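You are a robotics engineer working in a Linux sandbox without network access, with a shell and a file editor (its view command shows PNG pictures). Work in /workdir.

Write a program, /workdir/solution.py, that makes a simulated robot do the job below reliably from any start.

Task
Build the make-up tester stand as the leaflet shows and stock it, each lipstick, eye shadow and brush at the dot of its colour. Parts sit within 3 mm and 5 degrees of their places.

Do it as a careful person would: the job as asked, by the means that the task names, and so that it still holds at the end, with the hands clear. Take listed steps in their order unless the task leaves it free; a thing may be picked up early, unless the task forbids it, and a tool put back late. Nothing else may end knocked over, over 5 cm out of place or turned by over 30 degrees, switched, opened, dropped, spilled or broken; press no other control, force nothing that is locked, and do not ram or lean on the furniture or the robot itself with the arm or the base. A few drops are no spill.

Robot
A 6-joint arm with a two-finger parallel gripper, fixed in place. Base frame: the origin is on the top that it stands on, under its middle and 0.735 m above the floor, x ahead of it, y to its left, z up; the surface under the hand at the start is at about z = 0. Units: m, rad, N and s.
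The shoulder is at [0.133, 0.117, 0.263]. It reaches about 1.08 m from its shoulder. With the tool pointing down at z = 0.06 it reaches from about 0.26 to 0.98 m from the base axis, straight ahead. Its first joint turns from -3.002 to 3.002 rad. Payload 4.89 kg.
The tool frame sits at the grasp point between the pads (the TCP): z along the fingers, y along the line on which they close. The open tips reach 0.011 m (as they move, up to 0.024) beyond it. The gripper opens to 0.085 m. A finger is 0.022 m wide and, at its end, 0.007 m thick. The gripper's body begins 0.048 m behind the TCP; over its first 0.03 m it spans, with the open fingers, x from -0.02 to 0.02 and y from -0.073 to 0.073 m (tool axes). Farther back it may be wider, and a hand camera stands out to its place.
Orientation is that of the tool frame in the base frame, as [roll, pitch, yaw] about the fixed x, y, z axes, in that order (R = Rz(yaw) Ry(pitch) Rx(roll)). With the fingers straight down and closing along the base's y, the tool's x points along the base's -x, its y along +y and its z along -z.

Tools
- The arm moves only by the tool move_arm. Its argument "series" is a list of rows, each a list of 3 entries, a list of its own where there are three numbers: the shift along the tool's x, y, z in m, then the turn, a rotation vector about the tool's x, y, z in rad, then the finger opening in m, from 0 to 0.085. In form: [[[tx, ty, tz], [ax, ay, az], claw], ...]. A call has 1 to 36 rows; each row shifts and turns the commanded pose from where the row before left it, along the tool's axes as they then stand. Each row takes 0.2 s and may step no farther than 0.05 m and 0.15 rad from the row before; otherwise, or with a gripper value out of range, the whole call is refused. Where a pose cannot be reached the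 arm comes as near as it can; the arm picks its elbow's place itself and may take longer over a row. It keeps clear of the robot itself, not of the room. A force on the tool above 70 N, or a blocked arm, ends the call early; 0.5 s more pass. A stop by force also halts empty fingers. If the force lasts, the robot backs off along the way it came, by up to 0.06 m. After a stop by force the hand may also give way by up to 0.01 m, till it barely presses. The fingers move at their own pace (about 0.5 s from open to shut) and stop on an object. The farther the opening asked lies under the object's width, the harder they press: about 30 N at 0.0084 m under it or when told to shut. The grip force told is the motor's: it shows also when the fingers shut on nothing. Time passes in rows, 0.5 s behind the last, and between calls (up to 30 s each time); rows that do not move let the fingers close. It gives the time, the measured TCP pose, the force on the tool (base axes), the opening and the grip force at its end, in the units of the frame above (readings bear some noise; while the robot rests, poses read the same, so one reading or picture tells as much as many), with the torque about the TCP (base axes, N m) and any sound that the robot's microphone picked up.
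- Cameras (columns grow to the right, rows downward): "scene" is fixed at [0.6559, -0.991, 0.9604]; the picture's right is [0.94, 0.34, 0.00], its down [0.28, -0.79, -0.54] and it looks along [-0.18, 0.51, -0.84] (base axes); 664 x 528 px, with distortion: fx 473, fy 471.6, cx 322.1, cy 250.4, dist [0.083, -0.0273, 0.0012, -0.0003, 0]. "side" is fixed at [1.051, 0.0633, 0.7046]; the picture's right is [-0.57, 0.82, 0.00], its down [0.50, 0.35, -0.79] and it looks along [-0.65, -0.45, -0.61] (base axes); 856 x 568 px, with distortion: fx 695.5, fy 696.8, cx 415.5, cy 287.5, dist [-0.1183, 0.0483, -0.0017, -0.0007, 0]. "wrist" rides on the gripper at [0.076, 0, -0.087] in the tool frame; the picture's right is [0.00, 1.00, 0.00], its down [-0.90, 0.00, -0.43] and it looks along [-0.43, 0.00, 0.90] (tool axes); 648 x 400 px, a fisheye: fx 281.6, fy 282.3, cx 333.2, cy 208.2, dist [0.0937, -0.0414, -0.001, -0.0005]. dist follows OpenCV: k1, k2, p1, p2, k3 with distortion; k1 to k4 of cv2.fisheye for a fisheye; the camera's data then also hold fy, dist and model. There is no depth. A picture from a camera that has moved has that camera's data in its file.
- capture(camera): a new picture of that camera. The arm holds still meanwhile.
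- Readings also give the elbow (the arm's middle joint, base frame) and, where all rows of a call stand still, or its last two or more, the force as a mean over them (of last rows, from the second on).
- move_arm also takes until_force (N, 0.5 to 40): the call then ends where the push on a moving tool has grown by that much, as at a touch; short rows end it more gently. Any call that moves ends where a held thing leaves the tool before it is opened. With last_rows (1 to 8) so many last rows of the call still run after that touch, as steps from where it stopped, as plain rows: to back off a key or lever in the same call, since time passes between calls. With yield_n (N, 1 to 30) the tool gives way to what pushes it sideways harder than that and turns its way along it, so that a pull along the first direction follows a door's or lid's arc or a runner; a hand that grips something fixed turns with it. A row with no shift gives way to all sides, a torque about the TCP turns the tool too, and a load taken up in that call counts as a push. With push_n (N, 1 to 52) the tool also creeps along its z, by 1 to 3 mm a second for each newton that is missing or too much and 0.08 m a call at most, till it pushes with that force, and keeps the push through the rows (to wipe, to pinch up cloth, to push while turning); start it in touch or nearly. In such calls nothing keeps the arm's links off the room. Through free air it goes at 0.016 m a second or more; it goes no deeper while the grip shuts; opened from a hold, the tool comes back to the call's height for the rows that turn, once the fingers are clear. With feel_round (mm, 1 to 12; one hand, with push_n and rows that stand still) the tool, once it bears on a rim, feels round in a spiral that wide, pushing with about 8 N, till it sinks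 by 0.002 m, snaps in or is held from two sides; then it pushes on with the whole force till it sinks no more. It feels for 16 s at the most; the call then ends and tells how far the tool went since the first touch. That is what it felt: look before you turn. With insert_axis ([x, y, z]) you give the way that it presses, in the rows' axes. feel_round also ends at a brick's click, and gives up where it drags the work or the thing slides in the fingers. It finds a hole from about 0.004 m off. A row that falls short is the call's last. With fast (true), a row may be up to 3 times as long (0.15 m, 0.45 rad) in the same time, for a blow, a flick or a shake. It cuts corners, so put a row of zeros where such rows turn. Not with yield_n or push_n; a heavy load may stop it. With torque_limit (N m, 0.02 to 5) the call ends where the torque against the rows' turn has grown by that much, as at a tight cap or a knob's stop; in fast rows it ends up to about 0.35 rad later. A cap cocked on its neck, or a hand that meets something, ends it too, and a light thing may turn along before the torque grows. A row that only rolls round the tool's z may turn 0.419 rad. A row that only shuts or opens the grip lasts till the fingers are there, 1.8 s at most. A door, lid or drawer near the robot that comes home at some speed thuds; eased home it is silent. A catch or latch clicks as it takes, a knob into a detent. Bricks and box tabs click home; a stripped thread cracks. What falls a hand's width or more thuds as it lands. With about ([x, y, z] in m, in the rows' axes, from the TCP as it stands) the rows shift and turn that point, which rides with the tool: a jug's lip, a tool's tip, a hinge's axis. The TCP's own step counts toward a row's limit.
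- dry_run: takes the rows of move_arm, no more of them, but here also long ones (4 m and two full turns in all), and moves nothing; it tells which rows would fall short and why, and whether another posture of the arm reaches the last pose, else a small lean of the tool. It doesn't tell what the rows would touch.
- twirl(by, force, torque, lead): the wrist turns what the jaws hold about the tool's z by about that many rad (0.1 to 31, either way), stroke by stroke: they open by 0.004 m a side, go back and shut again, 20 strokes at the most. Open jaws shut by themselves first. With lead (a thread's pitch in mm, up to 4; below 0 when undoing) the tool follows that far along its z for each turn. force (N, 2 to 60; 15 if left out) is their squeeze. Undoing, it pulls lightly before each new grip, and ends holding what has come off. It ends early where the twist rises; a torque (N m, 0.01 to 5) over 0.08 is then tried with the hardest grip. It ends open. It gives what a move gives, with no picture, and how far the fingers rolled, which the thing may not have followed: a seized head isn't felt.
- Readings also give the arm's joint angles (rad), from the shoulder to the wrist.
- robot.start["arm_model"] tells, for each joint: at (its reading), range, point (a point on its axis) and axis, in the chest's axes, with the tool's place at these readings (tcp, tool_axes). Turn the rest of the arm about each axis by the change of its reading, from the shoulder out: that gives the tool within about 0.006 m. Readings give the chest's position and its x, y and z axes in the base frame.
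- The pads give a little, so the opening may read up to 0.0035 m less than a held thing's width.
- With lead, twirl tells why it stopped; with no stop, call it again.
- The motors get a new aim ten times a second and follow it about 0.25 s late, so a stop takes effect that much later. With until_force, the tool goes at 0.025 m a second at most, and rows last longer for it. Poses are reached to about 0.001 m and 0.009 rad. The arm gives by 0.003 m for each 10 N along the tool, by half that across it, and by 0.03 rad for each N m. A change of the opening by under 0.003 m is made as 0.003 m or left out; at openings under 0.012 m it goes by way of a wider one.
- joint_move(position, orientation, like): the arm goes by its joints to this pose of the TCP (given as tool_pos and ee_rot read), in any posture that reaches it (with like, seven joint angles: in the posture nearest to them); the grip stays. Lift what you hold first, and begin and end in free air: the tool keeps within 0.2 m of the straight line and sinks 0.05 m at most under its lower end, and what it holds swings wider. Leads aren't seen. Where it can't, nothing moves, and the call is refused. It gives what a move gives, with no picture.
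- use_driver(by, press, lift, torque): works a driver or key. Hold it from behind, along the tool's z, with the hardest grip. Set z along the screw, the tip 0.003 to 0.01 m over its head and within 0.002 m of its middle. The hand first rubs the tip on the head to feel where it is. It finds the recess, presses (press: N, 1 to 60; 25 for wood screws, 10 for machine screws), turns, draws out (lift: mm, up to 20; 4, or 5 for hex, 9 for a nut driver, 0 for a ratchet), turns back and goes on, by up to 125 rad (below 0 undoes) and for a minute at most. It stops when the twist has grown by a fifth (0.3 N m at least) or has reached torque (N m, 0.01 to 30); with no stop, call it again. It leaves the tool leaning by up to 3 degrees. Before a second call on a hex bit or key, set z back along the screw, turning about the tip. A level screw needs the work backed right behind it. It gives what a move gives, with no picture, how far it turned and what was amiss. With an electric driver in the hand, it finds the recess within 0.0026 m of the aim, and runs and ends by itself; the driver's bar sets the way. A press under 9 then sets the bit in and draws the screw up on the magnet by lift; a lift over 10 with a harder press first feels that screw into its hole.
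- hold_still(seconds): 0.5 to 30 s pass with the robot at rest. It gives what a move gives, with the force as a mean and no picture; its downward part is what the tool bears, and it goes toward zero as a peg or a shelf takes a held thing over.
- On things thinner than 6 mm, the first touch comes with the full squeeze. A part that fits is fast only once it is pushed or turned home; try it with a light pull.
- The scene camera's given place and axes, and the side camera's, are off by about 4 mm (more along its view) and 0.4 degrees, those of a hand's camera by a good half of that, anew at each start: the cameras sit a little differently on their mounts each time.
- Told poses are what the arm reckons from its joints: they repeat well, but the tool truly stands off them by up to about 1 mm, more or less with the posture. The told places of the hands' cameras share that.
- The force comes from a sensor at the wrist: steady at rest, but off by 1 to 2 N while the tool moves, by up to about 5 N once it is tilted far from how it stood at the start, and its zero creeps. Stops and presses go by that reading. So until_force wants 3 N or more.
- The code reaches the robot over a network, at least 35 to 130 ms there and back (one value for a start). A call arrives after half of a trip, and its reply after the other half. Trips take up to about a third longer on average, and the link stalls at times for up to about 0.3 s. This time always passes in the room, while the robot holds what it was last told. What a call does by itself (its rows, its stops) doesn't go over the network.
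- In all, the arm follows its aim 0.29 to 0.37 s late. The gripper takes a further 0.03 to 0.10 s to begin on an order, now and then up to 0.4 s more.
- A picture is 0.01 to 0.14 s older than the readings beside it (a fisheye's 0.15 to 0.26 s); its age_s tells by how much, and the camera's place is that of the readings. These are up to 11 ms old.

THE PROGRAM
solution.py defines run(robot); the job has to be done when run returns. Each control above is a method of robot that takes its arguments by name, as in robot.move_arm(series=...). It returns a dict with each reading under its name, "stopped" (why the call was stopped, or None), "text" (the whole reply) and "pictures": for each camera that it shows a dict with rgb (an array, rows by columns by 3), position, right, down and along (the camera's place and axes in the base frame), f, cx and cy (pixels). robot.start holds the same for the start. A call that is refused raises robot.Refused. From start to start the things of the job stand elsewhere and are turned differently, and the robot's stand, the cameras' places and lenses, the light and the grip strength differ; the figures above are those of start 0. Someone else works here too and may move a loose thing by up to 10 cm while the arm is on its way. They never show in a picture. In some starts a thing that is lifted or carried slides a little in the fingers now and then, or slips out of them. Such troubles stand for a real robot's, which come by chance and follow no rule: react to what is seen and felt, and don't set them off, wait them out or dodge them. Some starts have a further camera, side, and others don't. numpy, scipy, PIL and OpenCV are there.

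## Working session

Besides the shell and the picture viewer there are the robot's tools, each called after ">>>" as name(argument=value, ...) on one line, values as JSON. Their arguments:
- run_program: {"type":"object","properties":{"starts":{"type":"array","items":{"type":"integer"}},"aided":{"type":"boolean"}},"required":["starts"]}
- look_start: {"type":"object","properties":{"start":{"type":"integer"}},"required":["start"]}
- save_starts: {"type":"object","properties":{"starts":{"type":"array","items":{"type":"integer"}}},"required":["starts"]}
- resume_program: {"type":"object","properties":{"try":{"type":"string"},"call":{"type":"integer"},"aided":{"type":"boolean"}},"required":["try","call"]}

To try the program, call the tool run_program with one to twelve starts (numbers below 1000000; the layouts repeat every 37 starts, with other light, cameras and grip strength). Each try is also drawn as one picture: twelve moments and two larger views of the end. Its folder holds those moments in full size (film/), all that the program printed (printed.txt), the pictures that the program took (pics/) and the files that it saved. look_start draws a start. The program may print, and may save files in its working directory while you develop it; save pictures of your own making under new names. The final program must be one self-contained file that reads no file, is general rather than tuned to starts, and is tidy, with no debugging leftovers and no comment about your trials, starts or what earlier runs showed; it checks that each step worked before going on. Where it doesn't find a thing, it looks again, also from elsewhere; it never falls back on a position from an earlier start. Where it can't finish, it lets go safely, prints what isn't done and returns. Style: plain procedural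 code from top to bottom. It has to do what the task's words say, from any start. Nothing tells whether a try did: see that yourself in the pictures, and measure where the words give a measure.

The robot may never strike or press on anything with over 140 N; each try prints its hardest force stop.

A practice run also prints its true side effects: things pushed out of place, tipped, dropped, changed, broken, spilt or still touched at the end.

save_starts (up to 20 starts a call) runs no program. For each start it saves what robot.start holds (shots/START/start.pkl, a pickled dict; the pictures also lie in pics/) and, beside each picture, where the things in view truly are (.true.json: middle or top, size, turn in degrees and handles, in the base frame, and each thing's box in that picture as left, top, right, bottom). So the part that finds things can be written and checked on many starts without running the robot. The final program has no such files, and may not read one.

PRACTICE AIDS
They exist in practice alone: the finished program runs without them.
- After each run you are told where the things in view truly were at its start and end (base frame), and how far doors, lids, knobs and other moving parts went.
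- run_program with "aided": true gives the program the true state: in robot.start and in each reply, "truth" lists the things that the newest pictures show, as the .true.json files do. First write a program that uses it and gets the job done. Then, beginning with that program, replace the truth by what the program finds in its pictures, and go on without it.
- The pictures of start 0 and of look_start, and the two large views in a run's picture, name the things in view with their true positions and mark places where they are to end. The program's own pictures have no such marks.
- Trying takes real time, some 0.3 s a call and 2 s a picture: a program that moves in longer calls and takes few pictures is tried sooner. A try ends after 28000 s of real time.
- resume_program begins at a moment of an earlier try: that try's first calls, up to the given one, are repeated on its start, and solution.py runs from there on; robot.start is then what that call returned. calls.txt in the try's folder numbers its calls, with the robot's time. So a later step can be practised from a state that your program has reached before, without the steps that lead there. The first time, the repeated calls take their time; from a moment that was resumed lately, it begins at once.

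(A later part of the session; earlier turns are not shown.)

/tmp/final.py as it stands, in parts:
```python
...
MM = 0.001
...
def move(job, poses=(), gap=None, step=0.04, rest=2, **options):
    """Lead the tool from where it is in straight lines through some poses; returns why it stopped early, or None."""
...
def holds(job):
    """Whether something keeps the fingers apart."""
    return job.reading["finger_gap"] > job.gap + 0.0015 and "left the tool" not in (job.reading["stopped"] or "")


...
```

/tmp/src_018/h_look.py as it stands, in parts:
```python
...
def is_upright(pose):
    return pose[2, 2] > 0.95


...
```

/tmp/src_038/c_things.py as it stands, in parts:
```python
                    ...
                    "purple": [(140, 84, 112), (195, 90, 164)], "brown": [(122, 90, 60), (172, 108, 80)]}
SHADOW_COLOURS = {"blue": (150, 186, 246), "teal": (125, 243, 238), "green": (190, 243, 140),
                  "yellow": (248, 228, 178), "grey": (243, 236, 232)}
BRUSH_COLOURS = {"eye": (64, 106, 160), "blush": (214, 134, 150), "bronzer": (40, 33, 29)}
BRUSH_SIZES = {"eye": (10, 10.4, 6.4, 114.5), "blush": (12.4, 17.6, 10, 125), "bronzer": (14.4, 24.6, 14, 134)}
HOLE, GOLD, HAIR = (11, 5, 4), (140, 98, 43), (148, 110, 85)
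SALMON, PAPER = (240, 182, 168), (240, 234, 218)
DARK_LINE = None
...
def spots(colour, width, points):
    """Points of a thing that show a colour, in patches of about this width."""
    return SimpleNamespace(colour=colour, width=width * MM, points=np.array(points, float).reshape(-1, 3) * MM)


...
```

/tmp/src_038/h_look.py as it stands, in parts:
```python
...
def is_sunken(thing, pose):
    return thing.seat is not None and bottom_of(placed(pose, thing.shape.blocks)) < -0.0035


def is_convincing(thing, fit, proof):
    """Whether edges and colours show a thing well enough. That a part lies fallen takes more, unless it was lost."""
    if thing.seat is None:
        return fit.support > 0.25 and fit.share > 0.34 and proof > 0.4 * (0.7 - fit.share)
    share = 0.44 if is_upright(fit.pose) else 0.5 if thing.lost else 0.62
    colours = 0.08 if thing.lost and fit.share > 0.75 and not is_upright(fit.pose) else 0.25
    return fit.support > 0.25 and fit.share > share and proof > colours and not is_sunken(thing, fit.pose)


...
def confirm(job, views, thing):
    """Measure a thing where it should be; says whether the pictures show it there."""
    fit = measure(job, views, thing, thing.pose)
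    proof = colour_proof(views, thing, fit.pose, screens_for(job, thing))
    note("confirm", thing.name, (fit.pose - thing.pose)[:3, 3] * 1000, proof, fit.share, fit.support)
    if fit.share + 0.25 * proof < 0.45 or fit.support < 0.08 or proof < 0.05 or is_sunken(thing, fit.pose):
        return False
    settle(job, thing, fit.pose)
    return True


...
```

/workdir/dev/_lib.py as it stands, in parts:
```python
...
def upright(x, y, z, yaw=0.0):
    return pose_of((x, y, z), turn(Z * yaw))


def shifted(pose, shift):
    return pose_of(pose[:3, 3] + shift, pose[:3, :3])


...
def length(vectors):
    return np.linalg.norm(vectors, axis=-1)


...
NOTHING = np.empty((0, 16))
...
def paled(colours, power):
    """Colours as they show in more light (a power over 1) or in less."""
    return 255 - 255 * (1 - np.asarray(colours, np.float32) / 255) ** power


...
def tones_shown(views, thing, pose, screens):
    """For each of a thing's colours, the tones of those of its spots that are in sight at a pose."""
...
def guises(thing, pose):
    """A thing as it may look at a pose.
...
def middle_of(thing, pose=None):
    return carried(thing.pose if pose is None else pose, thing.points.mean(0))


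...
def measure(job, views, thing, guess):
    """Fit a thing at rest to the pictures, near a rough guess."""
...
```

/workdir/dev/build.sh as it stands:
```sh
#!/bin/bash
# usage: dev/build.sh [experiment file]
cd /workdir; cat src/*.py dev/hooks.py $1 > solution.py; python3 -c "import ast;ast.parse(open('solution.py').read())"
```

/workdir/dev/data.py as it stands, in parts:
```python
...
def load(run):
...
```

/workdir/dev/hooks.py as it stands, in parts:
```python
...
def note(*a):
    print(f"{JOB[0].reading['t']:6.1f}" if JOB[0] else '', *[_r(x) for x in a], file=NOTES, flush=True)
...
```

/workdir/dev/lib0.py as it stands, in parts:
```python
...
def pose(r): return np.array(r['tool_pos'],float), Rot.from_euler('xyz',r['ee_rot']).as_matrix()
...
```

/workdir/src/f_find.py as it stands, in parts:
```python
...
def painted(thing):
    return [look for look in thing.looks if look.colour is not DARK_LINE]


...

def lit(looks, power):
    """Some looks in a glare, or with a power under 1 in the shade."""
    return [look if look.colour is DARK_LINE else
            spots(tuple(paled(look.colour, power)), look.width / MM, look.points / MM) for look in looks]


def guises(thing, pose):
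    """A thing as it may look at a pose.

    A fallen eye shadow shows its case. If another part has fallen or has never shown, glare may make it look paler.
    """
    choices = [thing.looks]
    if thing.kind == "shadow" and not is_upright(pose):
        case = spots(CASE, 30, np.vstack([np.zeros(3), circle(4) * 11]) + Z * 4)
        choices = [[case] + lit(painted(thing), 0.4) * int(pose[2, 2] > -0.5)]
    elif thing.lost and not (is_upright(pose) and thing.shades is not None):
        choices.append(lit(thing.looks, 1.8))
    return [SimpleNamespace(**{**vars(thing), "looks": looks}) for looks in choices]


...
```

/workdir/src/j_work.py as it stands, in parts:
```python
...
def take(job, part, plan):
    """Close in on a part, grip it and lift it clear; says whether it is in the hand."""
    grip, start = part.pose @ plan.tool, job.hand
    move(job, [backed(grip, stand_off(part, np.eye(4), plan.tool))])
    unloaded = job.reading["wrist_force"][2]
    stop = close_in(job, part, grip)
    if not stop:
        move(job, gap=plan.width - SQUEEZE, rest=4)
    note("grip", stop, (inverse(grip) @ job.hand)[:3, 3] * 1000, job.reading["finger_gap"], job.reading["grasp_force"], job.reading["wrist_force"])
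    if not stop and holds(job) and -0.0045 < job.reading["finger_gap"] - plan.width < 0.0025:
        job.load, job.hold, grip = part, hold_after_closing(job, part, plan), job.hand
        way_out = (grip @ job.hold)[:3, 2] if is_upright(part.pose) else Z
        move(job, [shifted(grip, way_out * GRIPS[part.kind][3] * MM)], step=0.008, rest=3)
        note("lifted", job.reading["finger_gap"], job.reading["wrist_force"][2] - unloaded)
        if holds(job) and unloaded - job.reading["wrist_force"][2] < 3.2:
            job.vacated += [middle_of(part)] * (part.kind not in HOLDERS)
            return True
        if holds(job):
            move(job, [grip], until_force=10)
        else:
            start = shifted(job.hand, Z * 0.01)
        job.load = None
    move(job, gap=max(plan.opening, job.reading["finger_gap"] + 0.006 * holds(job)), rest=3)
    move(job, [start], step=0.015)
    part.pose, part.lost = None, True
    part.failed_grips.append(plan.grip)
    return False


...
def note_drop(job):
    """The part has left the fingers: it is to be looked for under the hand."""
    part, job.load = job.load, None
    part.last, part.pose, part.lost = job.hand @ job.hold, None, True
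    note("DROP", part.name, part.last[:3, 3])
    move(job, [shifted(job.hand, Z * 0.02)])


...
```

```bash
cd /workdir && grep -n "def paled" -A6 src/*.py; for s in 560 133 135; do echo == $s; grep -E "FLIP|RECOVER|confirm .*eye|sight .*eye|grip |plan .*eye|detour|no plan" runs/041_start$s/notes.txt | cut -c1-170 | sed -n '1,400p' | awk '/FLIP/{f=1} f' | head -70; done
```

```text
src/d_camera.py:9:def paled(colours, power):
src/d_camera.py-10-    """Colours as they show in more light (a power over 1) or in less."""
src/d_camera.py-11-    return 255 - 255 * (1 - np.asarray(colours, np.float32) / 255) ** power
src/d_camera.py-12-
src/d_camera.py-13-
src/d_camera.py-14-def toned_down(rgb):
src/d_camera.py-15-    """A picture as it is; if more than half of it is burnt out, with its colours as strong as in the usual light."""
== 560
 409.8 ===== FLIP blue eye shadow
 428.8 confirm blue eye shadow [-0.2176, 0.0447, -0.0004] 0.6348 0.7328 0.7328
 444.6 confirm blue eye shadow [4.5714, -8.0, 0.0] 0.1571 0.0 0.0
 444.6 ===== RECOVER blue eye shadow
 456.5 confirm teal eye shadow [-0.2694, 0.113, 0.196] 0.6427 0.914 0.7613
 456.5 confirm green eye shadow [-0.5355, 0.0412, 0.1282] 0.5645 0.8737 0.8737
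 456.5 confirm yellow eye shadow [-0.3429, 0.2274, 0.1401] 0.8368 0.9034 0.9034
 456.5 confirm grey eye shadow [-0.315, 0.2153, 0.1417] 0.4377 0.8984 0.8984
 456.5 sight blue eye shadow [0.8161, -0.399, 0.0134] 0.9999 0.747 0.5389 0.8802 0.8802
 456.5 sight blue eye shadow [0.8715, -0.2366, 0.011] 1.0 0.2078 0.2169 0.1589 0.1307
 456.5 sight blue eye shadow [0.8823, -0.4868, 0.0086] 1.0 0.1995 0.1098 0.24 0.24
 456.5 sight blue eye shadow [0.7263, -0.6184, 0.0102] -1.0 0.1474 0.1919 0.1581 0.0853
 456.5 sight blue eye shadow [0.8153, -0.3985, 0.0173] 0.0081 0.2845 0.0323 0.2984 0.2984
 456.5 sight blue eye shadow [0.8148, -0.4013, 0.0182] -0.0012 0.2835 0.0331 0.3068 0.3068
 456.5 sight blue eye shadow [0.8118, -0.3985, 0.0184] 0.0071 0.2746 0.038 0.3383 0.3383
 456.5 sight blue eye shadow [0.8167, -0.4012, 0.0178] 0.0053 0.2583 0.0323 0.3383 0.3383
 462.5 confirm blue eye shadow [-0.1901, -0.1662, -0.0006] 0.2673 0.9049 0.9049
 466.6 confirm blue eye shadow [0.2591, -0.03, -0.001] 0.0818 0.8692 0.8692
 466.6 confirm blue eye shadow [-0.29, 0.4268, -0.5734] 0.1465 0.8807 0.8807
 466.6 plan blue eye shadow 0.0299 0.0 [0.0, 0.0, 31.1249] 0.05 at [815.9423, -398.862, 3.7765] [-0.0093, -0.012]
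 473.3 grip None [-0.249, -0.138, -0.3029] 0.0357 26.6 [-0.5, -0.7, 0.4]
 492.6 ===== FLIP teal eye shadow
 519.7 confirm teal eye shadow [-1.2125, -0.3189, -0.0007] 0.7442 0.9015 0.9015
 543.3 confirm teal eye shadow [0.258, -0.0472, -0.0009] 0.7163 0.687 0.687
 543.3 confirm teal eye shadow [-0.4973, -0.2941, -0.3181] 0.7135 0.7947 0.7947
 543.3 plan teal eye shadow 1.1312 45.0 [7.0624, 7.0624, 26.9878] 0.05 at [679.1529, -406.0839, 3.6866] [-0.0039, 0.0049]
 550.5 grip None [-0.0372, -0.0674, -0.7173] 0.036 26.5 [0.4, -0.8, 0.9]
 568.5 ===== RECOVER teal eye shadow
 581.6 confirm green eye shadow [-0.2405, 0.1409, 0.4914] 0.5191 0.773 0.773
 581.6 confirm yellow eye shadow [-0.3121, 0.6631, 0.9688] 0.7316 0.9127 0.9127
 581.6 confirm grey eye shadow [-0.3609, 0.3104, 0.3301] 0.3991 0.72 0.72
 581.6 sight teal eye shadow [0.682, -0.4072, 0.011] 1.0 0.3688 0.0392 0.274 0.274
 581.6 sight teal eye shadow [0.8798, -0.2642, 0.0109] 1.0 0.2923 0.1451 0.2337 0.153
 581.6 sight teal eye shadow [0.8807, -0.4824, 0.0108] 1.0 0.2821 0.1553 0.1786 0.1119
 581.6 sight teal eye shadow [0.682, -0.4051, 0.0115] -1.0 0.4297 0.4735 0.4349 0.4349
 581.6 sight teal eye shadow [0.545, -0.2466, 0.0199] -0.0022 0.2708 0.7116 0.2321 0.0988
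 581.6 sight teal eye shadow [0.5578, -0.251, 0.0404] -0.0025 0.2639 0.5264 0.1844 0.1005
 581.6 sight teal eye shadow [0.6816, -0.4063, 0.0216] -0.0057 0.2435 0.4506 0.8333 0.8083
 588.6 confirm teal eye shadow [0.8936, -0.3962, -0.0] 0.7064 0.5606 0.5606
 593.3 confirm teal eye shadow [0.175, 0.2343, -0.0001] 0.2611 0.5985 0.5985
 593.3 confirm teal eye shadow [0.0185, 0.4807, -1.6373] 0.5167 0.7803 0.7803
 593.3 plan teal eye shadow 2.1354 45.0 [-16.4776, -4.4152, 34.0589] 0.05 at [682.627, -396.9861, 20.053] [0.0119, -0.9997]
 600.0 grip None [-0.4126, 0.3205, 0.5821] 0.0348 26.8 [0.7, 0.2, 0.5]
 623.6 ===== FLIP green eye shadow
 640.2 confirm green eye shadow [0.6185, -0.1708, -0.0005] 0.5773 0.7961 0.7961
 652.9 confirm green eye shadow [-1.0181, 0.6961, -0.0001] 0.5543 0.6412 0.6412
 652.9 confirm green eye shadow [1.0246, -1.6217, -0.6819] 0.553 0.799 0.799
 652.9 plan green eye shadow 1.1376 45.0 [-7.0624, 7.0624, 26.9878] 0.05 at [866.8847, -397.9276, 4.3328] [0.0068, -0.0012]
 660.8 grip None [-0.861, 0.4866, -0.1693] 0.0351 26.7 [-1.5, -1.5, 1.6]
 680.4 no plan
 680.4 ===== RECOVER green eye shadow
 698.4 confirm yellow eye shadow [0.6797, -0.306, -0.5219] 0.7773 0.8416 0.6913
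 698.4 confirm grey eye shadow [0.4982, 0.08, -0.0791] 0.4082 0.8984 0.8984
 698.4 sight green eye shadow [0.8689, -0.3971, 0.0105] 1.0 0.3801 0.043 0.2814 0.2836
 698.4 sight green eye shadow [0.8701, -0.3974, 0.0112] -0.9999 0.3734 0.2899 0.33 0.33
 698.4 sight green eye shadow [0.6665, -0.1848, 0.01] -1.0 0.3642 0.4302 0.1126 0.0713
 698.4 sight green eye shadow [0.6465, -0.1862, 0.0106] -1.0 0.3618 0.4703 0.0923 0.0573
 698.4 sight green eye shadow [0.8686, -0.3984, 0.021] 0.0226 0.3112 0.3539 0.7529 0.7529
 698.4 sight green eye shadow [0.6738, -0.2349, 0.0208] -0.0172 0.1802 0.1332 0.3761 0.2665
 702.8 confirm green eye shadow [0.9402, -0.5699, -0.0002] 0.2733 0.8182 0.8182
 707.8 confirm green eye shadow [-0.8253, 0.8893, -0.0005] 0.1021 0.8779 0.8779
 707.8 confirm green eye shadow [-0.2004, -0.752, 1.1995] 0.1578 0.7909 0.7909
 707.8 plan green eye shadow 1.7014 30.0 [-11.6514, 3.122, 37.8927] 0.05 at [876.3774, -394.3733, 21.9566] [-0.8667, -0.4986]
 714.5 grip None [0.5993, -0.0977, -0.5916] 0.0333 16.2 [0.2, -0.2, 1.1]
 733.4 ===== FLIP yellow eye shadow
 755.3 confirm yellow eye shadow [-0.6171, 0.0319, -0.0006] 0.5628 0.8397 0.8397
 774.6 confirm yellow eye shadow [0.0277, -0.3557, -0.0004] 0.7621 0.7634 0.7634
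 774.6 confirm yellow eye shadow [0.0134, -0.1257, -0.2949] 0.6497 0.8278 0.8278
 774.6 plan yellow eye shadow 0.5788 30.0 [1.8279, 6.8218, 29.2325] 0.05 at [720.5087, -463.3515, 4.2715] [-0.0103, 0.0052]
 781.7 grip None [-0.3715, -0.2652, -0.0364] 0.0357 26.3 [-1.1, -0.2, 1.5]
== 133
 363.4 ===== FLIP blue eye shadow
 389.7 confirm blue eye shadow [0.2178, 0.6179, -0.0008] 0.9851 0.855 0.855
 411.9 confirm blue eye shadow [0.1958, 0.8477, -0.0002] 0.9184 0.7886 0.7886
 411.9 confirm blue eye shadow [-0.5759, -1.2352, 0.3849] 0.9518 0.8145 0.8145
 411.9 plan blue eye shadow 0.5949 30.0 [-1.8279, -6.8218, 29.2325] 0.05 at [470.6521, -106.8526, 4.1823] [0.017, 0.0221]
 418.7 grip None [-0.5354, -0.5183, -0.4152] 0.0357 38.1 [0.7, 0.0, -0.5]
 454.9 confirm blue eye shadow [4.1103, -0.4337, -0.0001] 0.1134 0.718 0.718
 471.9 confirm blue eye shadow [-0.4576, 0.2852, -0.0006] 0.0912 0.7733 0.7733
 471.9 confirm blue eye shadow [0.1515, -0.0881, -0.083] 0.0617 0.7334 0.7334
 471.9 plan blue eye shadow 7.4129 120.0 [-3.166, -11.8157, -6.0624] 0.05 at [469.7011, -114.6349, 21.2624] [0.5128, 0.8585]
 478.8 grip None [0.0941, -0.5902, 0.754] 0.0361 38.4 [0.1, -0.6, 0.2]
 497.6 ===== RECOVER blue eye shadow
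 512.8 confirm teal eye shadow [0.2953, 0.3269, 0.2013] 0.923 0.8811 0.8811
 512.8 confirm green eye shadow [0.4972, -0.4503, 0.641] 0.9641 0.7362 0.7362
 512.8 confirm yellow eye shadow [-0.1237, 0.3305, 0.5298] 0.953 0.9072 0.9072
 512.8 confirm grey eye shadow [0.3354, -0.0368, 0.4426] 0.9605 0.9091 0.9091
 512.8 sight blue eye shadow [0.4744, -0.1057, 0.0133] -0.9999 0.2377 0.2598 0.769 0.769
 512.8 detour True
 527.8 confirm blue eye shadow [0.0001, -0.5939, -0.0001] 0.1016 0.5789 0.5789
 527.8 detour True
 542.6 confirm blue eye shadow [0.4362, 0.0207, -0.0002] 0.1072 0.4834 0.4834
 542.6 confirm blue eye shadow [-0.3264, -0.8572, -1.9615] 0.0623 0.8033 0.8033
 542.6 plan blue eye shadow 8.0796 120.0 [8.2813, -14.3436, -8.5624] 0.05 at [474.4188, -107.0737, 20.3221] [0.0039, 0.002]
 549.4 grip None [-0.3183, -0.1783, 0.5425] 0.0352 37.8 [2.3, 1.9, 0.7]
 573.2 confirm blue eye shadow [8.9129, -2.493, -0.0002] 0.1686 0.75 0.75
 575.5 confirm blue eye shadow [1.0656, 0.9758, -0.0] 0.0804 0.6742 0.6742
 580.0 confirm blue eye shadow [-0.841, -0.7956, -0.0001] 0.1486 0.628 0.628
 580.0 confirm blue eye shadow [1.0066, 0.9104, -0.0077] 0.1431 0.5456 0.5456
 580.0 plan blue eye shadow 1.4677 30.0 [2.4749, -9.2366, 33.5626] 0.05 at [275.0253, -53.6111, 21.5095] [-0.0399, 0.9991]
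 586.2 grip None [-0.1554, 0.1392, -2.9839] 0.0271 0.1 [1.0, 1.6, 0.4]
 605.0 confirm green eye shadow [-0.5543, 0.5149, -0.4173] 0.965 0.8807 0.799
 605.0 confirm grey eye shadow [-0.487, 0.0253, -0.378] 0.9416 0.766 0.5165
 605.0 sight blue eye shadow [0.2838, -0.0627, 0.0136] 0.9998 0.415 0.1129 0.2721 0.2721
 605.0 sight blue eye shadow [0.2839, -0.0631, 0.0122] -1.0 0.282 0.2353 0.3646 0.3646
 605.0 sight blue eye shadow [0.2516, -0.2522, 0.0111] -1.0 0.1355 0.1291 0.0601 0.0474
 605.0 sight blue eye shadow [0.285, -0.0629, 0.0205] 0.0021 0.3213 0.3098 0.6965 0.6965
 616.1 confirm blue eye shadow [-0.2619, -1.3946, -0.0002] 0.3166 0.8441 0.8441
 621.1 confirm blue eye shadow [0.1924, 0.6542, -0.0001] 0.1473 0.6136 0.6136
 621.1 confirm blue eye shadow [0.1886, 0.2012, 0.3233] 0.2103 0.697 0.697
 621.1 plan blue eye shadow 1.6495 45.0 [-13.5233, 0.0, 30.5233] 0.05 at [277.7975, -68.5956, 20.8041] [0.821, 0.5707]
 627.8 grip None [-0.2158, -0.1526, 0.1839] 0.0361 38.3 [2.2, 0.6, 0.7]
 676.7 confirm teal eye shadow [0.5777, -0.7563, 0.7338] 0.8116 0.8529 0.7379
 676.7 confirm yellow eye shadow [0.7619, -1.3006, 1.3186] 0.9401 0.7263 0.7263
 676.7 sight blue eye shadow [0.4972, -0.4013, 0.0327] 1.0 0.8386 0.9635 0.8901 0.8901
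 676.7 sight blue eye shadow [0.3792, -0.6238, 0.0121] 1.0 0.2921 0.0734 0.1696 0.1267
 676.7 sight blue eye shadow [0.3189, -0.5986, 0.0112] -1.0 0.2128 0.2702 0.1148 0.0628
 676.7 sight blue eye shadow [0.399, -0.6174, 0.0122] -1.0 0.1641 0.2568 0.17 0.17
 676.7 sight blue eye shadow [0.3551, -0.6084, 0.0111] -1.0 0.1539 0.2779 0.1036 0.0741
 676.7 sight blue eye shadow [0.3764, -0.6467, 0.0201] 0.0104 0.2386 0.3504 0.2357 0.134
 676.7 sight blue eye shadow [0.4959, -0.4036, 0.0381] -0.0026 0.2117 0.0329 0.3125 0.2963
 676.7 sight blue eye shadow [0.4986, -0.3979, 0.042] 0.0121 0.1912 0.0406 0.2951 0.2951
 676.7 sight blue eye shadow [0.4979, -0.3986, 0.0403] -0.0038 0.187 0.0343 0.2442 0.2352
 684.7 confirm blue eye shadow [0.143, -0.0976, -0.0004] 0.9556 0.7763 0.7763
 688.7 confirm blue eye shadow [-0.7014, 0.4041, -0.0008] 0.3327 0.7389 0.7389
 688.7 confirm blue eye shadow [-0.1214, -0.7134, -1.1735] 0.629 0.8797 0.782
 688.7 plan blue eye shadow 0.0248 0.0 [0.0, 0.0, 31.1249] 0.05 at [496.4149, -401.652, 22.4909] [0.0023, -0.0048]
 695.1 grip None [0.377, 0.2222, -0.7839] 0.0357 38.1 [0.1, -0.5, 0.9]
 712.4 ===== FLIP teal eye shadow
 734.5 confirm teal eye shadow [-0.0787, -0.1198, -0.0004] 0.9029 0.6767 0.6767
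 754.8 confirm teal eye shadow [0.4786, -0.0363, -0.0003] 0.4377 0.5649 0.5649
 754.8 confirm teal eye shadow [-2.0458, 0.1209, -1.4784] 0.6562 0.7571 0.7571
 754.8 plan teal eye shadow 0.5895 30.0 [6.8218, 1.8279, 29.2325] 0.05 at [408.6543, -225.9967, 3.646] [0.0099, 0.0101]
 762.0 grip None [-0.6579, 0.3193, -0.2005] 0.0357 37.8 [2.3, 0.9, 1.8]
 778.6 ===== RECOVER teal eye shadow
 792.5 confirm green eye shadow [0.2762, -0.354, -0.0751] 0.9575 0.6539 0.6272
 792.5 confirm yellow eye shadow [-1.5664, 0.8742, -0.3456] 0.9696 0.7462 0.7462
 792.5 confirm grey eye shadow [0.0508, -0.8152, 1.1932] 0.9539 0.6407 0.6407
 792.5 sight teal eye shadow [0.4112, -0.2298, 0.0087] 1.0 0.3383 0.0309 0.2886 0.2886
 792.5 sight teal eye shadow [0.4432, -0.3905, 0.031] 1.0 0.1376 0.1936 0.1064 0.0695
 792.5 sight teal eye shadow [0.4404, -0.376, 0.0314] 1.0 0.1206 0.1991 0.1133 0.0866
== 135
 410.1 ===== FLIP blue eye shadow
 440.2 confirm blue eye shadow [0.5179, 0.1548, -0.0006] 0.1904 0.7727 0.7727
 463.9 confirm blue eye shadow [-0.3279, -0.6829, -0.0005] 0.6517 0.6913 0.6913
 463.9 confirm blue eye shadow [0.1119, 1.0862, 0.259] 0.3987 0.6464 0.6464
 463.9 plan blue eye shadow 1.1396 45.0 [0.0, 9.9878, 26.9878] 0.05 at [816.1859, 156.0094, 4.0459] [0.0105, -0.0047]
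 471.1 grip None [0.2879, 0.1328, -0.0355] 0.0357 30.2 [-1.5, -0.8, 0.5]
 508.2 confirm blue eye shadow [0.321, 0.7009, -0.0002] 0.102 0.61 0.61
 523.8 confirm blue eye shadow [-0.2637, -0.4337, -0.0005] 0.0909 0.7482 0.7482
 523.8 confirm blue eye shadow [-0.1936, -0.3606, -0.5533] 0.0738 0.7537 0.7537
 523.8 plan blue eye shadow 8.1494 120.0 [0.0, 16.5626, -8.5624] 0.05 at [820.2515, 162.468, 20.9073] [-0.4902, -0.8715]
 531.0 grip None [-0.3719, -0.1892, 0.5379] 0.0357 29.9 [-0.3, -0.8, 1.5]
 552.8 ===== RECOVER blue eye shadow
 565.0 confirm teal eye shadow [-0.3409, 0.3516, -0.5515] 0.959 0.9153 0.9153
 565.0 confirm green eye shadow [-0.2136, 0.3283, 0.1325] 0.7865 0.8351 0.8351
 565.0 confirm yellow eye shadow [-0.1983, 0.325, -0.5388] 0.961 0.7949 0.7949
 565.0 confirm grey eye shadow [-0.1584, 0.354, 0.0937] 0.7392 0.9138 0.9138
 565.0 sight blue eye shadow [0.814, 0.3264, 0.0107] 1.0 0.2308 0.1579 0.1613 0.1013
 565.0 sight blue eye shadow [0.9862, 0.351, 0.0114] 1.0 0.2185 0.0327 0.2013 0.181
 565.0 sight blue eye shadow [0.8228, 0.3172, 0.0109] 1.0 0.2134 0.1532 0.1489 0.0985
 565.0 sight blue eye shadow [0.6538, -0.0484, 0.0309] 0.9999 0.2099 0.2559 0.2282 0.1437
 565.0 sight blue eye shadow [0.8157, 0.1559, 0.012] -0.9998 0.4962 0.5543 0.825 0.825
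 565.0 sight blue eye shadow [0.8154, 0.1543, 0.0169] -0.0073 0.2231 0.0999 0.3902 0.3902
 565.0 sight blue eye shadow [0.8171, 0.1493, 0.0178] -0.0158 0.2184 0.0488 0.2745 0.2745
 565.0 detour True
 581.6 confirm blue eye shadow [0.341, -0.3168, -0.0] 0.1029 0.7782 0.7782
 581.6 detour True
 588.7 confirm blue eye shadow [0.0861, -0.1663, -0.0002] 0.8579 0.5467 0.5467
 588.7 confirm blue eye shadow [0.1116, 0.5495, -0.1385] 0.4539 0.7135 0.7135
 588.7 plan blue eye shadow 8.3119 120.0 [0.0, 16.5626, -8.5624] 0.05 at [816.1716, 156.1163, 20.8828] [-0.0148, -0.0561]
 596.1 grip None [0.3966, 0.7355, -0.5095] 0.0357 30.1 [1.4, 0.4, 1.4]
 623.6 confirm blue eye shadow [-6.5638, -9.488, -0.0] 0.0969 0.1704 0.1704
 637.5 confirm teal eye shadow [0.0987, -0.679, -1.0519] 0.9545 0.7721 0.7721
 637.5 confirm green eye shadow [0.838, -0.8389, -1.0746] 0.7761 0.757 0.6136
 637.5 confirm grey eye shadow [-0.0842, -0.6154, -0.1715] 0.7599 0.5824 0.4228
 637.5 sight blue eye shadow [0.5683, 0.2964, 0.0089] 0.9999 0.8161 0.7528 0.8982 0.8982
 637.5 sight blue eye shadow [0.794, 0.0692, 0.0102] 1.0 0.2381 0.1519 0.1022 0.0573
 637.5 sight blue eye shadow [0.7968, 0.3431, 0.0099] 1.0 0.2161 0.1415 0.1456 0.1243
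 637.5 sight blue eye shadow [0.5702, 0.2914, 0.0099] -1.0 0.1616 0.0483 0.3004 0.3004
 637.5 sight blue eye shadow [0.7867, 0.3688, 0.0108] -1.0 0.1379 0.1562 0.1078 0.0472
 637.5 sight blue eye shadow [0.5584, 0.2966, 0.0109] -1.0 0.1226 0.0982 0.2262 0.2272
 637.5 sight blue eye shadow [0.5703, 0.2948, 0.0184] -0.008 0.2687 0.0323 0.2356 0.2356
 637.5 sight blue eye shadow [0.5646, 0.2951, 0.0175] 0.0055 0.2504 0.0323 0.2479 0.2479
 637.5 sight blue eye shadow [0.5652, 0.298, 0.018] -0.0015 0.2306 0.0324 0.2481 0.2481
 642.2 confirm blue eye shadow [0.1146, 0.2294, -0.0007] 0.5866 0.9128 0.9128
 646.6 confirm blue eye shadow [0.0601, -0.0778, -0.0003] 0.4454 0.6571 0.6571
 646.6 confirm blue eye shadow [0.2174, -0.0131, -0.3007] 0.4991 0.7657 0.7657
 646.6 plan blue eye shadow 0.0398 0.0 [0.0, 0.0, 31.1249] 0.05 at [568.6187, 296.5783, -0.4066] [0.0025, -0.0072]
 653.3 grip None [-0.4027, -0.4514, -0.2869] 0.0354 30.1 [-0.6, -0.9, 0.9]
 674.5 ===== FLIP teal eye shadow
 694.2 confirm teal eye shadow [1.0684, -0.1302, -0.0005] 0.9348 0.8409 0.8409
 711.0 confirm teal eye shadow [-0.0182, -0.4274, -0.0005] 0.9647 0.8626 0.8626
 711.0 confirm teal eye shadow [0.0674, 0.0272, -0.1326] 0.9495 0.8441 0.8441
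 711.0 plan teal eye shadow 0.5814 30.0 [-4.9939, 4.9939, 29.2325] 0.05 at [693.2421, 90.7178, 3.0548] [0.0007, -0.0016]
 718.0 grip None [-0.2678, 0.0466, 0.383] 0.036 30.0 [-1.2, -0.6, 0.9]
 734.1 ===== RECOVER teal eye shadow
 747.6 confirm green eye shadow [0.1546, 0.8037, -0.0584] 0.5481 0.8386 0.8386
 747.6 confirm yellow eye shadow [0.5564, -0.599, 0.2227] 0.8133 0.7673 0.7673
 747.6 confirm grey eye shadow [0.5952, 0.1529, -0.0929] 0.6396 0.8383 0.8383
 747.6 sight teal eye shadow [0.6194, -0.0154, 0.0341] 1.0 0.2037 0.0922 0.2325 0.2325
 747.6 sight teal eye shadow [0.6221, -0.0154, 0.0323] 1.0 0.1887 0.118 0.1606 0.1606
 747.6 sight teal eye shadow [0.8687, 0.2714, 0.01] 1.0 0.1865 0.1075 0.1023 0.0857
 747.6 sight teal eye shadow [0.6869, 0.0836, 0.0127] -1.0 0.323 0.3953 0.3138 0.3153
 747.6 sight teal eye shadow [0.6853, 0.0852, 0.0214] -0.0139 0.1725 0.2543 0.6977 0.6977
 755.8 confirm teal eye shadow [0.2043, 0.3855, -0.0002] 0.2558 0.7845 0.7845
 761.4 confirm teal eye shadow [1.3543, -0.465, -0.0004] 0.1729 0.6339 0.6339
 761.4 confirm teal eye shadow [-0.8601, 0.3497, -0.698] 0.1864 0.7473 0.7473
 761.4 plan teal eye shadow 1.1508 30.0 [-9.5624, 0.0, 33.5626] 0.05 at [680.8581, 92.9082, 20.8735] [0.5543, -0.8323]
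 768.2 grip None [-0.1267, -0.5106, -0.5676] 0.0354 30.0 [1.9, -0.2, 1.1]
 788.4 ===== FLIP green eye shadow
 809.0 confirm green eye shadow [-0.4755, -0.4581, -0.0009] 0.2589 0.8745 0.8745
```

```bash
cd /workdir/dev && cat > t16.py <<'E'
from data import *
def rgb(t):
    # invert tones
    a,b,c=t; g=c-(a/2)-b/3 ; 
    # red-green=a ; blue-(red+green)/2=b ; mean=c
    M=np.array([[1,-1,0],[-.5,-.5,1],[1/3,1/3,1/3]]); return np.exp(np.linalg.solve(M,t))-25
out=[]
for run in ['041_start560','041_start133','041_start135','041_start126']:
    job,D,V=load(run)
    lines=open(f'/workdir/runs/{run}/notes.txt').read().splitlines()
    for l in lines:
        m=re.match(r'\s*([\d.]+) sight (\w+) eye shadow (\[.*?\]) (\S+) (\S+) (\S+) (\S+) (\S+)',l)
        if m and abs(float(m[4]))<0.3 and float(m[7])>0.6:
            t=float(m[1]); pos=np.array(eval(m[3])); g=[p for p in job.parts if p.name==m[2]+' eye shadow'][0]; g.lost=True
            idx=[i for i,e in enumerate(D['log']) if t-14<e['t']<=t+0.06][-3:]
            views=[V[i] for i in idx]
            best=None
            for yaw in np.arange(0,6.28,.26):
                p=upright(0,0,0,yaw)@g.rests[2]; p=shifted(p,pos-middle_of(g,p))
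                f=measure(job,views,g,p)
                gs=guises(g,f.pose)[0]
                sh=tones_shown(views,gs,f.pose,NOTHING)
                sat=np.median(length(sh[1][:,:2])) if len(sh[1]) else 0
                if best is None or f.count>best[0].count: best=(f,sh)
            f,sh=best
            print(run[-3:],t,m[2],'proof',m[6],'share %.2f'%f.share,'case',len(sh[0]),np.round(rgb(np.median(sh[0],0))) if len(sh[0]) else None,'pan',len(sh[1]),np.round(rgb(np.median(sh[1],0))) if len(sh[1]) else None,flush=True)
            out.append((run,t,m[2],idx,f.pose))
pickle.dump(out,open('/tmp/rim.pkl','wb'))
E
timeout 550 python3 t16.py
```

```text
560 581.6 teal proof 0.4506 share 0.77 case 15 [71. 71. 65.] pan 14 [68. 86. 65.]
560 698.4 green proof 0.3539 share 0.77 case 15 [85. 89. 84.] pan 14 [ 73. 106.  55.]
560 814.4 yellow proof 0.2747 share 0.81 case 15 [67. 68. 59.] pan 14 [162. 163. 101.]
560 841.3 yellow proof 0.2528 share 0.83 case 15 [67. 69. 58.] pan 14 [148. 149.  94.]
560 868.6 yellow proof 0.2811 share 0.76 case 15 [65. 69. 58.] pan 14 [168. 166.  98.]
560 896.1 yellow proof 0.2642 share 0.83 case 15 [64. 66. 56.] pan 14 [157. 157.  98.]
560 923.5 yellow proof 0.2864 share 0.81 case 15 [63. 64. 55.] pan 14 [160. 156.  90.]
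560 951.2 yellow proof 0.339 share 0.78 case 15 [65. 67. 57.] pan 14 [164. 157.  91.]
560 1106.4 yellow proof 0.2769 share 0.68 case 15 [59. 58. 52.] pan 14 [64. 82. 60.]
560 1405.0 grey proof 0.0469 share 0.72 case 15 [64. 66. 59.] pan 21 [65. 85. 63.]
560 1405.0 grey proof 0.3208 share 0.75 case 15 [64. 65. 58.] pan 21 [65. 85. 63.]
560 1638.0 grey proof 0.0434 share 0.73 case 15 [65. 66. 59.] pan 21 [64. 84. 62.]
560 1638.0 grey proof 0.3374 share 0.70 case 15 [64. 66. 58.] pan 21 [63. 83. 61.]
560 1708.6 grey proof 0.3533 share 0.79 case 10 [70. 71. 63.] pan 14 [171. 160.  79.]
560 1945.9 grey proof 0.0449 share 0.77 case 15 [67. 68. 60.] pan 21 [65. 86. 64.]
560 1945.9 grey proof 0.3085 share 0.78 case 15 [67. 68. 61.] pan 21 [65. 86. 64.]
133 605.0 blue proof 0.3098 share 0.70 case 15 [82. 75. 64.] pan 21 [121. 155. 186.]
133 806.7 teal proof 0.1986 share 0.64 case 11 [ 62. 122. 104.] pan 19 [ 50. 138. 121.]
133 853.3 teal proof 0.0606 share 0.74 case 15 [100.  93.  76.] pan 7 [113. 164. 136.]
133 867.7 teal proof 0.2401 share 0.66 case 12 [ 86. 123. 101.] pan 19 [ 53. 142. 125.]
133 1100.0 teal proof 0.0498 share 0.65 case 15 [129. 123. 109.] pan 14 [126. 142. 106.]
133 1100.0 green proof 0.2406 share 0.65 case 15 [129. 123. 110.] pan 14 [126. 142. 106.]
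133 1100.0 green proof 0.2466 share 0.66 case 15 [129. 123. 110.] pan 14 [123. 140. 104.]
133 1129.3 teal proof 0.2701 share 0.72 case 8 [ 98. 149. 134.] pan 13 [ 65. 167. 146.]
133 1160.4 green proof 0.2407 share 0.68 case 15 [132. 126. 111.] pan 14 [126. 142. 107.]
133 1160.4 green proof 0.2165 share 0.66 case 15 [132. 125. 111.] pan 14 [126. 142. 107.]
133 1175.0 green proof 0.2335 share 0.56 case 12 [99. 93. 80.] pan 21 [ 97. 110.  78.]
133 1192.0 green proof 0.1904 share 0.69 case 10 [103. 103.  74.] pan 14 [ 90. 129.  42.]
133 1261.7 green proof 0.1647 share 0.75 case 11 [93. 95. 65.] pan 16 [ 97. 134.  50.]
133 1377.3 yellow proof 0.2853 share 0.73 case 15 [92. 84. 69.] pan 14 [125. 138. 107.]
133 1403.7 yellow proof 0.2956 share 0.77 case 15 [92. 83. 68.] pan 14 [129. 142. 110.]
133 1429.6 yellow proof 0.2694 share 0.74 case 15 [93. 85. 68.] pan 13 [110. 124.  92.]
133 1455.6 yellow proof 0.3144 share 0.75 case 15 [89. 80. 66.] pan 14 [126. 140. 107.]
133 1482.2 yellow proof 0.2961 share 0.77 case 15 [96. 87. 72.] pan 14 [129. 143. 111.]
133 1508.7 yellow proof 0.2819 share 0.72 case 15 [89. 81. 67.] pan 14 [133. 145. 113.]
133 1614.8 yellow proof 0.1987 share 0.71 case 15 [87. 81. 65.] pan 14 [117. 134. 100.]
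133 1664.7 yellow proof 0.1306 share 0.70 case 10 [181. 156.  85.] pan 14 [221. 186.  83.]
133 1683.1 yellow proof 0.1457 share 0.66 case 15 [94. 89. 70.] pan 14 [178. 182. 159.]
133 1683.1 yellow proof 0.2286 share 0.65 case 15 [89. 81. 67.] pan 21 [147. 165. 126.]
133 1695.6 yellow proof 0.2349 share 0.70 case 15 [131. 119. 102.] pan 21 [221. 187.  83.]
133 1695.6 yellow proof 0.2226 share 0.70 case 15 [131. 119. 102.] pan 21 [221. 187.  83.]
133 1695.6 grey proof 0.372 share 0.68 case 11 [115. 110.  93.] pan 15 [147. 146. 133.]
133 1744.9 yellow proof 0.2578 share 0.75 case 15 [110. 102.  86.] pan 21 [218. 185.  83.]
133 1744.9 grey proof 0.3605 share 0.75 case 15 [116. 111.  98.] pan 18 [161. 158. 144.]
135 747.6 teal proof 0.2543 share 0.65 case 15 [65. 60. 57.] pan 14 [69. 86. 64.]
135 1017.0 green proof 0.2198 share 0.65 case 15 [83. 81. 74.] pan 7 [103. 107. 108.]
135 1071.4 green proof 0.6831 share 0.62 case 7 [83. 80. 75.] pan 7 [107. 111. 109.]
135 1095.4 green proof 0.1175 share 0.73 case 10 [82. 82. 77.] pan 14 [57. 75. 36.]
135 1373.0 green proof 0.0692 share 0.78 case 15 [64. 64. 55.] pan 14 [161. 151.  81.]
135 1373.0 yellow proof 0.3203 share 0.78 case 15 [64. 64. 55.] pan 14 [161. 151.  81.]
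135 1400.8 green proof 0.0854 share 0.78 case 15 [66. 66. 57.] pan 14 [169. 159.  88.]
135 1400.8 yellow proof 0.3609 share 0.79 case 15 [66. 66. 57.] pan 14 [169. 159.  88.]
135 1429.5 green proof 0.0729 share 0.77 case 15 [61. 61. 52.] pan 14 [158. 149.  80.]
135 1429.5 yellow proof 0.3151 share 0.77 case 15 [61. 61. 52.] pan 14 [158. 149.  80.]
135 1458.0 green proof 0.0652 share 0.80 case 15 [63. 64. 53.] pan 14 [171. 159.  85.]
135 1458.0 yellow proof 0.3444 share 0.80 case 15 [63. 64. 53.] pan 14 [171. 159.  85.]
135 1487.8 green proof 0.0691 share 0.77 case 15 [63. 64. 54.] pan 14 [172. 161.  87.]
135 1487.8 green proof 0.1986 share 0.76 case 15 [65. 65. 55.] pan 14 [171. 161.  89.]
135 1487.8 yellow proof 0.3444 share 0.76 case 15 [65. 65. 55.] pan 14 [171. 161.  89.]
135 1516.7 green proof 0.0694 share 0.82 case 15 [69. 69. 58.] pan 14 [172. 162.  87.]
135 1516.7 yellow proof 0.3357 share 0.78 case 15 [66. 66. 56.] pan 14 [170. 161.  87.]
135 1693.7 yellow proof 0.1983 share 0.80 case 15 [83. 82. 74.] pan 21 [172. 151.  62.]
135 1813.4 grey proof 0.2591 share 0.67 case 15 [72. 72. 62.] pan 7 [90. 93. 94.]
126 487.0 blue proof 0.2995 share 0.83 case 15 [98. 93. 77.] pan 14 [101. 129. 137.]
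126 487.0 blue proof 0.0726 share 0.83 case 15 [98. 93. 77.] pan 14 [101. 129. 138.]
126 603.6 teal proof 0.2648 share 0.79 case 15 [84. 79. 64.] pan 7 [107. 163. 134.]
126 603.6 teal proof 0.2709 share 0.79 case 15 [84. 79. 64.] pan 7 [107. 163. 134.]
126 720.4 green proof 0.3143 share 0.79 case 15 [113. 109.  92.] pan 14 [104. 140.  71.]
126 720.4 green proof 0.2343 share 0.79 case 15 [113. 108.  92.] pan 14 [104. 140.  71.]
126 837.5 yellow proof 0.262 share 0.80 case 15 [83. 78. 64.] pan 14 [233. 208. 106.]
126 862.5 yellow proof 0.2757 share 0.78 case 15 [83. 77. 61.] pan 14 [216. 193. 103.]
126 888.5 yellow proof 0.2831 share 0.78 case 15 [100.  94.  76.] pan 14 [223. 202. 112.]
```

```bash
cd /workdir && cat dev/edit.py && python3 - <<'E'
import re
def sub(f,a,b):
    s=open(f).read(); assert s.count(a)==1,(f,a,s.count(a)); open(f,'w').write(s.replace(a,b))
sub('src/c_things.py','''SHADOW_COLOURS = {"blue": (150, 186, 246), "teal": (125, 243, 238), "green": (190, 243, 140),
                  "yellow": (248, 228, 178), "grey": (243, 236, 232)}
''','''SHADOW_COLOURS = {"blue": (150, 186, 246), "teal": (125, 243, 238), "green": (190, 243, 140),
                  "yellow": (248, 228, 178), "grey": (243, 236, 232)}
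SHADED_COLOURS = {"blue": (100, 135, 170), "teal": (70, 150, 130), "green": (98, 132, 62),
                  "yellow": (190, 170, 90), "grey": (135, 135, 125)}
''')
sub('src/f_find.py','''def lit(looks, power):
    """Some looks in a glare, or with a power under 1 in the shade."""
    return [look if look.colour is DARK_LINE else
            spots(tuple(paled(look.colour, power)), look.width / MM, look.points / MM) for look in looks]


''','''def tinted(look, colour):
    return SimpleNamespace(**{**vars(look), "colour": tuple(colour)})


''')
sub('src/f_find.py','''    A fallen eye shadow shows its case. If another part has fallen or has never shown, glare may make it look paler.
''','''    A fallen eye shadow shows its case, and on its rim also its pan in the shade.
    If another part has fallen or has never shown, glare may make it look paler.
''')
sub('src/f_find.py','''        choices = [[case] + lit(painted(thing), 0.4) * int(pose[2, 2] > -0.5)]
''','''        pan = tinted(thing.looks[0], SHADED_COLOURS[thing.name.split()[0]])
        choices = [[case, pan] if pose[2, 2] > -0.5 else [case]]
''')
sub('src/f_find.py','''        choices.append(lit(thing.looks, 1.8))
''','''        choices.append([look if look.colour is DARK_LINE else tinted(look, paled(look.colour, 1.8))
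                        for look in thing.looks])
''')
sub('src/h_look.py','''    if fit.share + 0.25 * proof < 0.45 or fit.support < 0.08 or proof < 0.05 or is_sunken(thing, fit.pose):
        return False
''','''    colours = proof > 0.05 or thing.lost and fit.share > 0.6 and not is_upright(fit.pose)
    if fit.share + 0.25 * proof < 0.45 or fit.support < 0.08 or not colours or is_sunken(thing, fit.pose):
        return False
''')
sub('src/h_look.py','''    colours = 0.08 if thing.lost and fit.share > 0.75 and not is_upright(fit.pose) else 0.25
''','''    colours = 0.25 if is_upright(fit.pose) or not thing.lost else np.interp(fit.share, (0.55, 0.75), (0.25, 0.08))
''')
sub('src/j_work.py','''    note("DROP", part.name, part.last[:3, 3])
''','''    note("DROP", part.name, part.last[:3, 3])
    print(f"The {part.name} slipped out of the fingers.")
''')
sub('src/j_work.py','''    move(job, gap=max(plan.opening, job.reading["finger_gap"] + 0.006 * holds(job)), rest=3)
''','''    print(f"The {part.name} was not picked up:", stop or "the fingers did not get it clear.")
    move(job, gap=max(plan.opening, job.reading["finger_gap"] + 0.006 * holds(job)), rest=3)
''')
E
grep -n "lit(" src/*.py; cat dev/exp4.py; python3 dev/final.py /tmp/x.py
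```

```text
def sub(path, old, new, count=1):
    path='/workdir/'+path; s=open(path).read(); assert old in s, (path, old[:70]); open(path,'w').write(s.replace(old,new) if count==0 else s.replace(old,new,count))
def cut(path, a, b, new=''):
    path='/workdir/'+path; s=open(path).read(); i=s.index(a); j=s.index(b,i) if b else len(s); open(path,'w').write(s[:i]+new+s[j:])
src/f_find.py:134:        pan = tinted(thing.looks[0], SHADED_COLOURS[thing.name.split()[0]])

_run = run
def run(robot):
    try: _run(robot)
    finally: save()
unused ['run'] 2118 lines
```

```bash
cd /workdir && dev/build.sh dev/exp8.py
```

```text
(no output)
```

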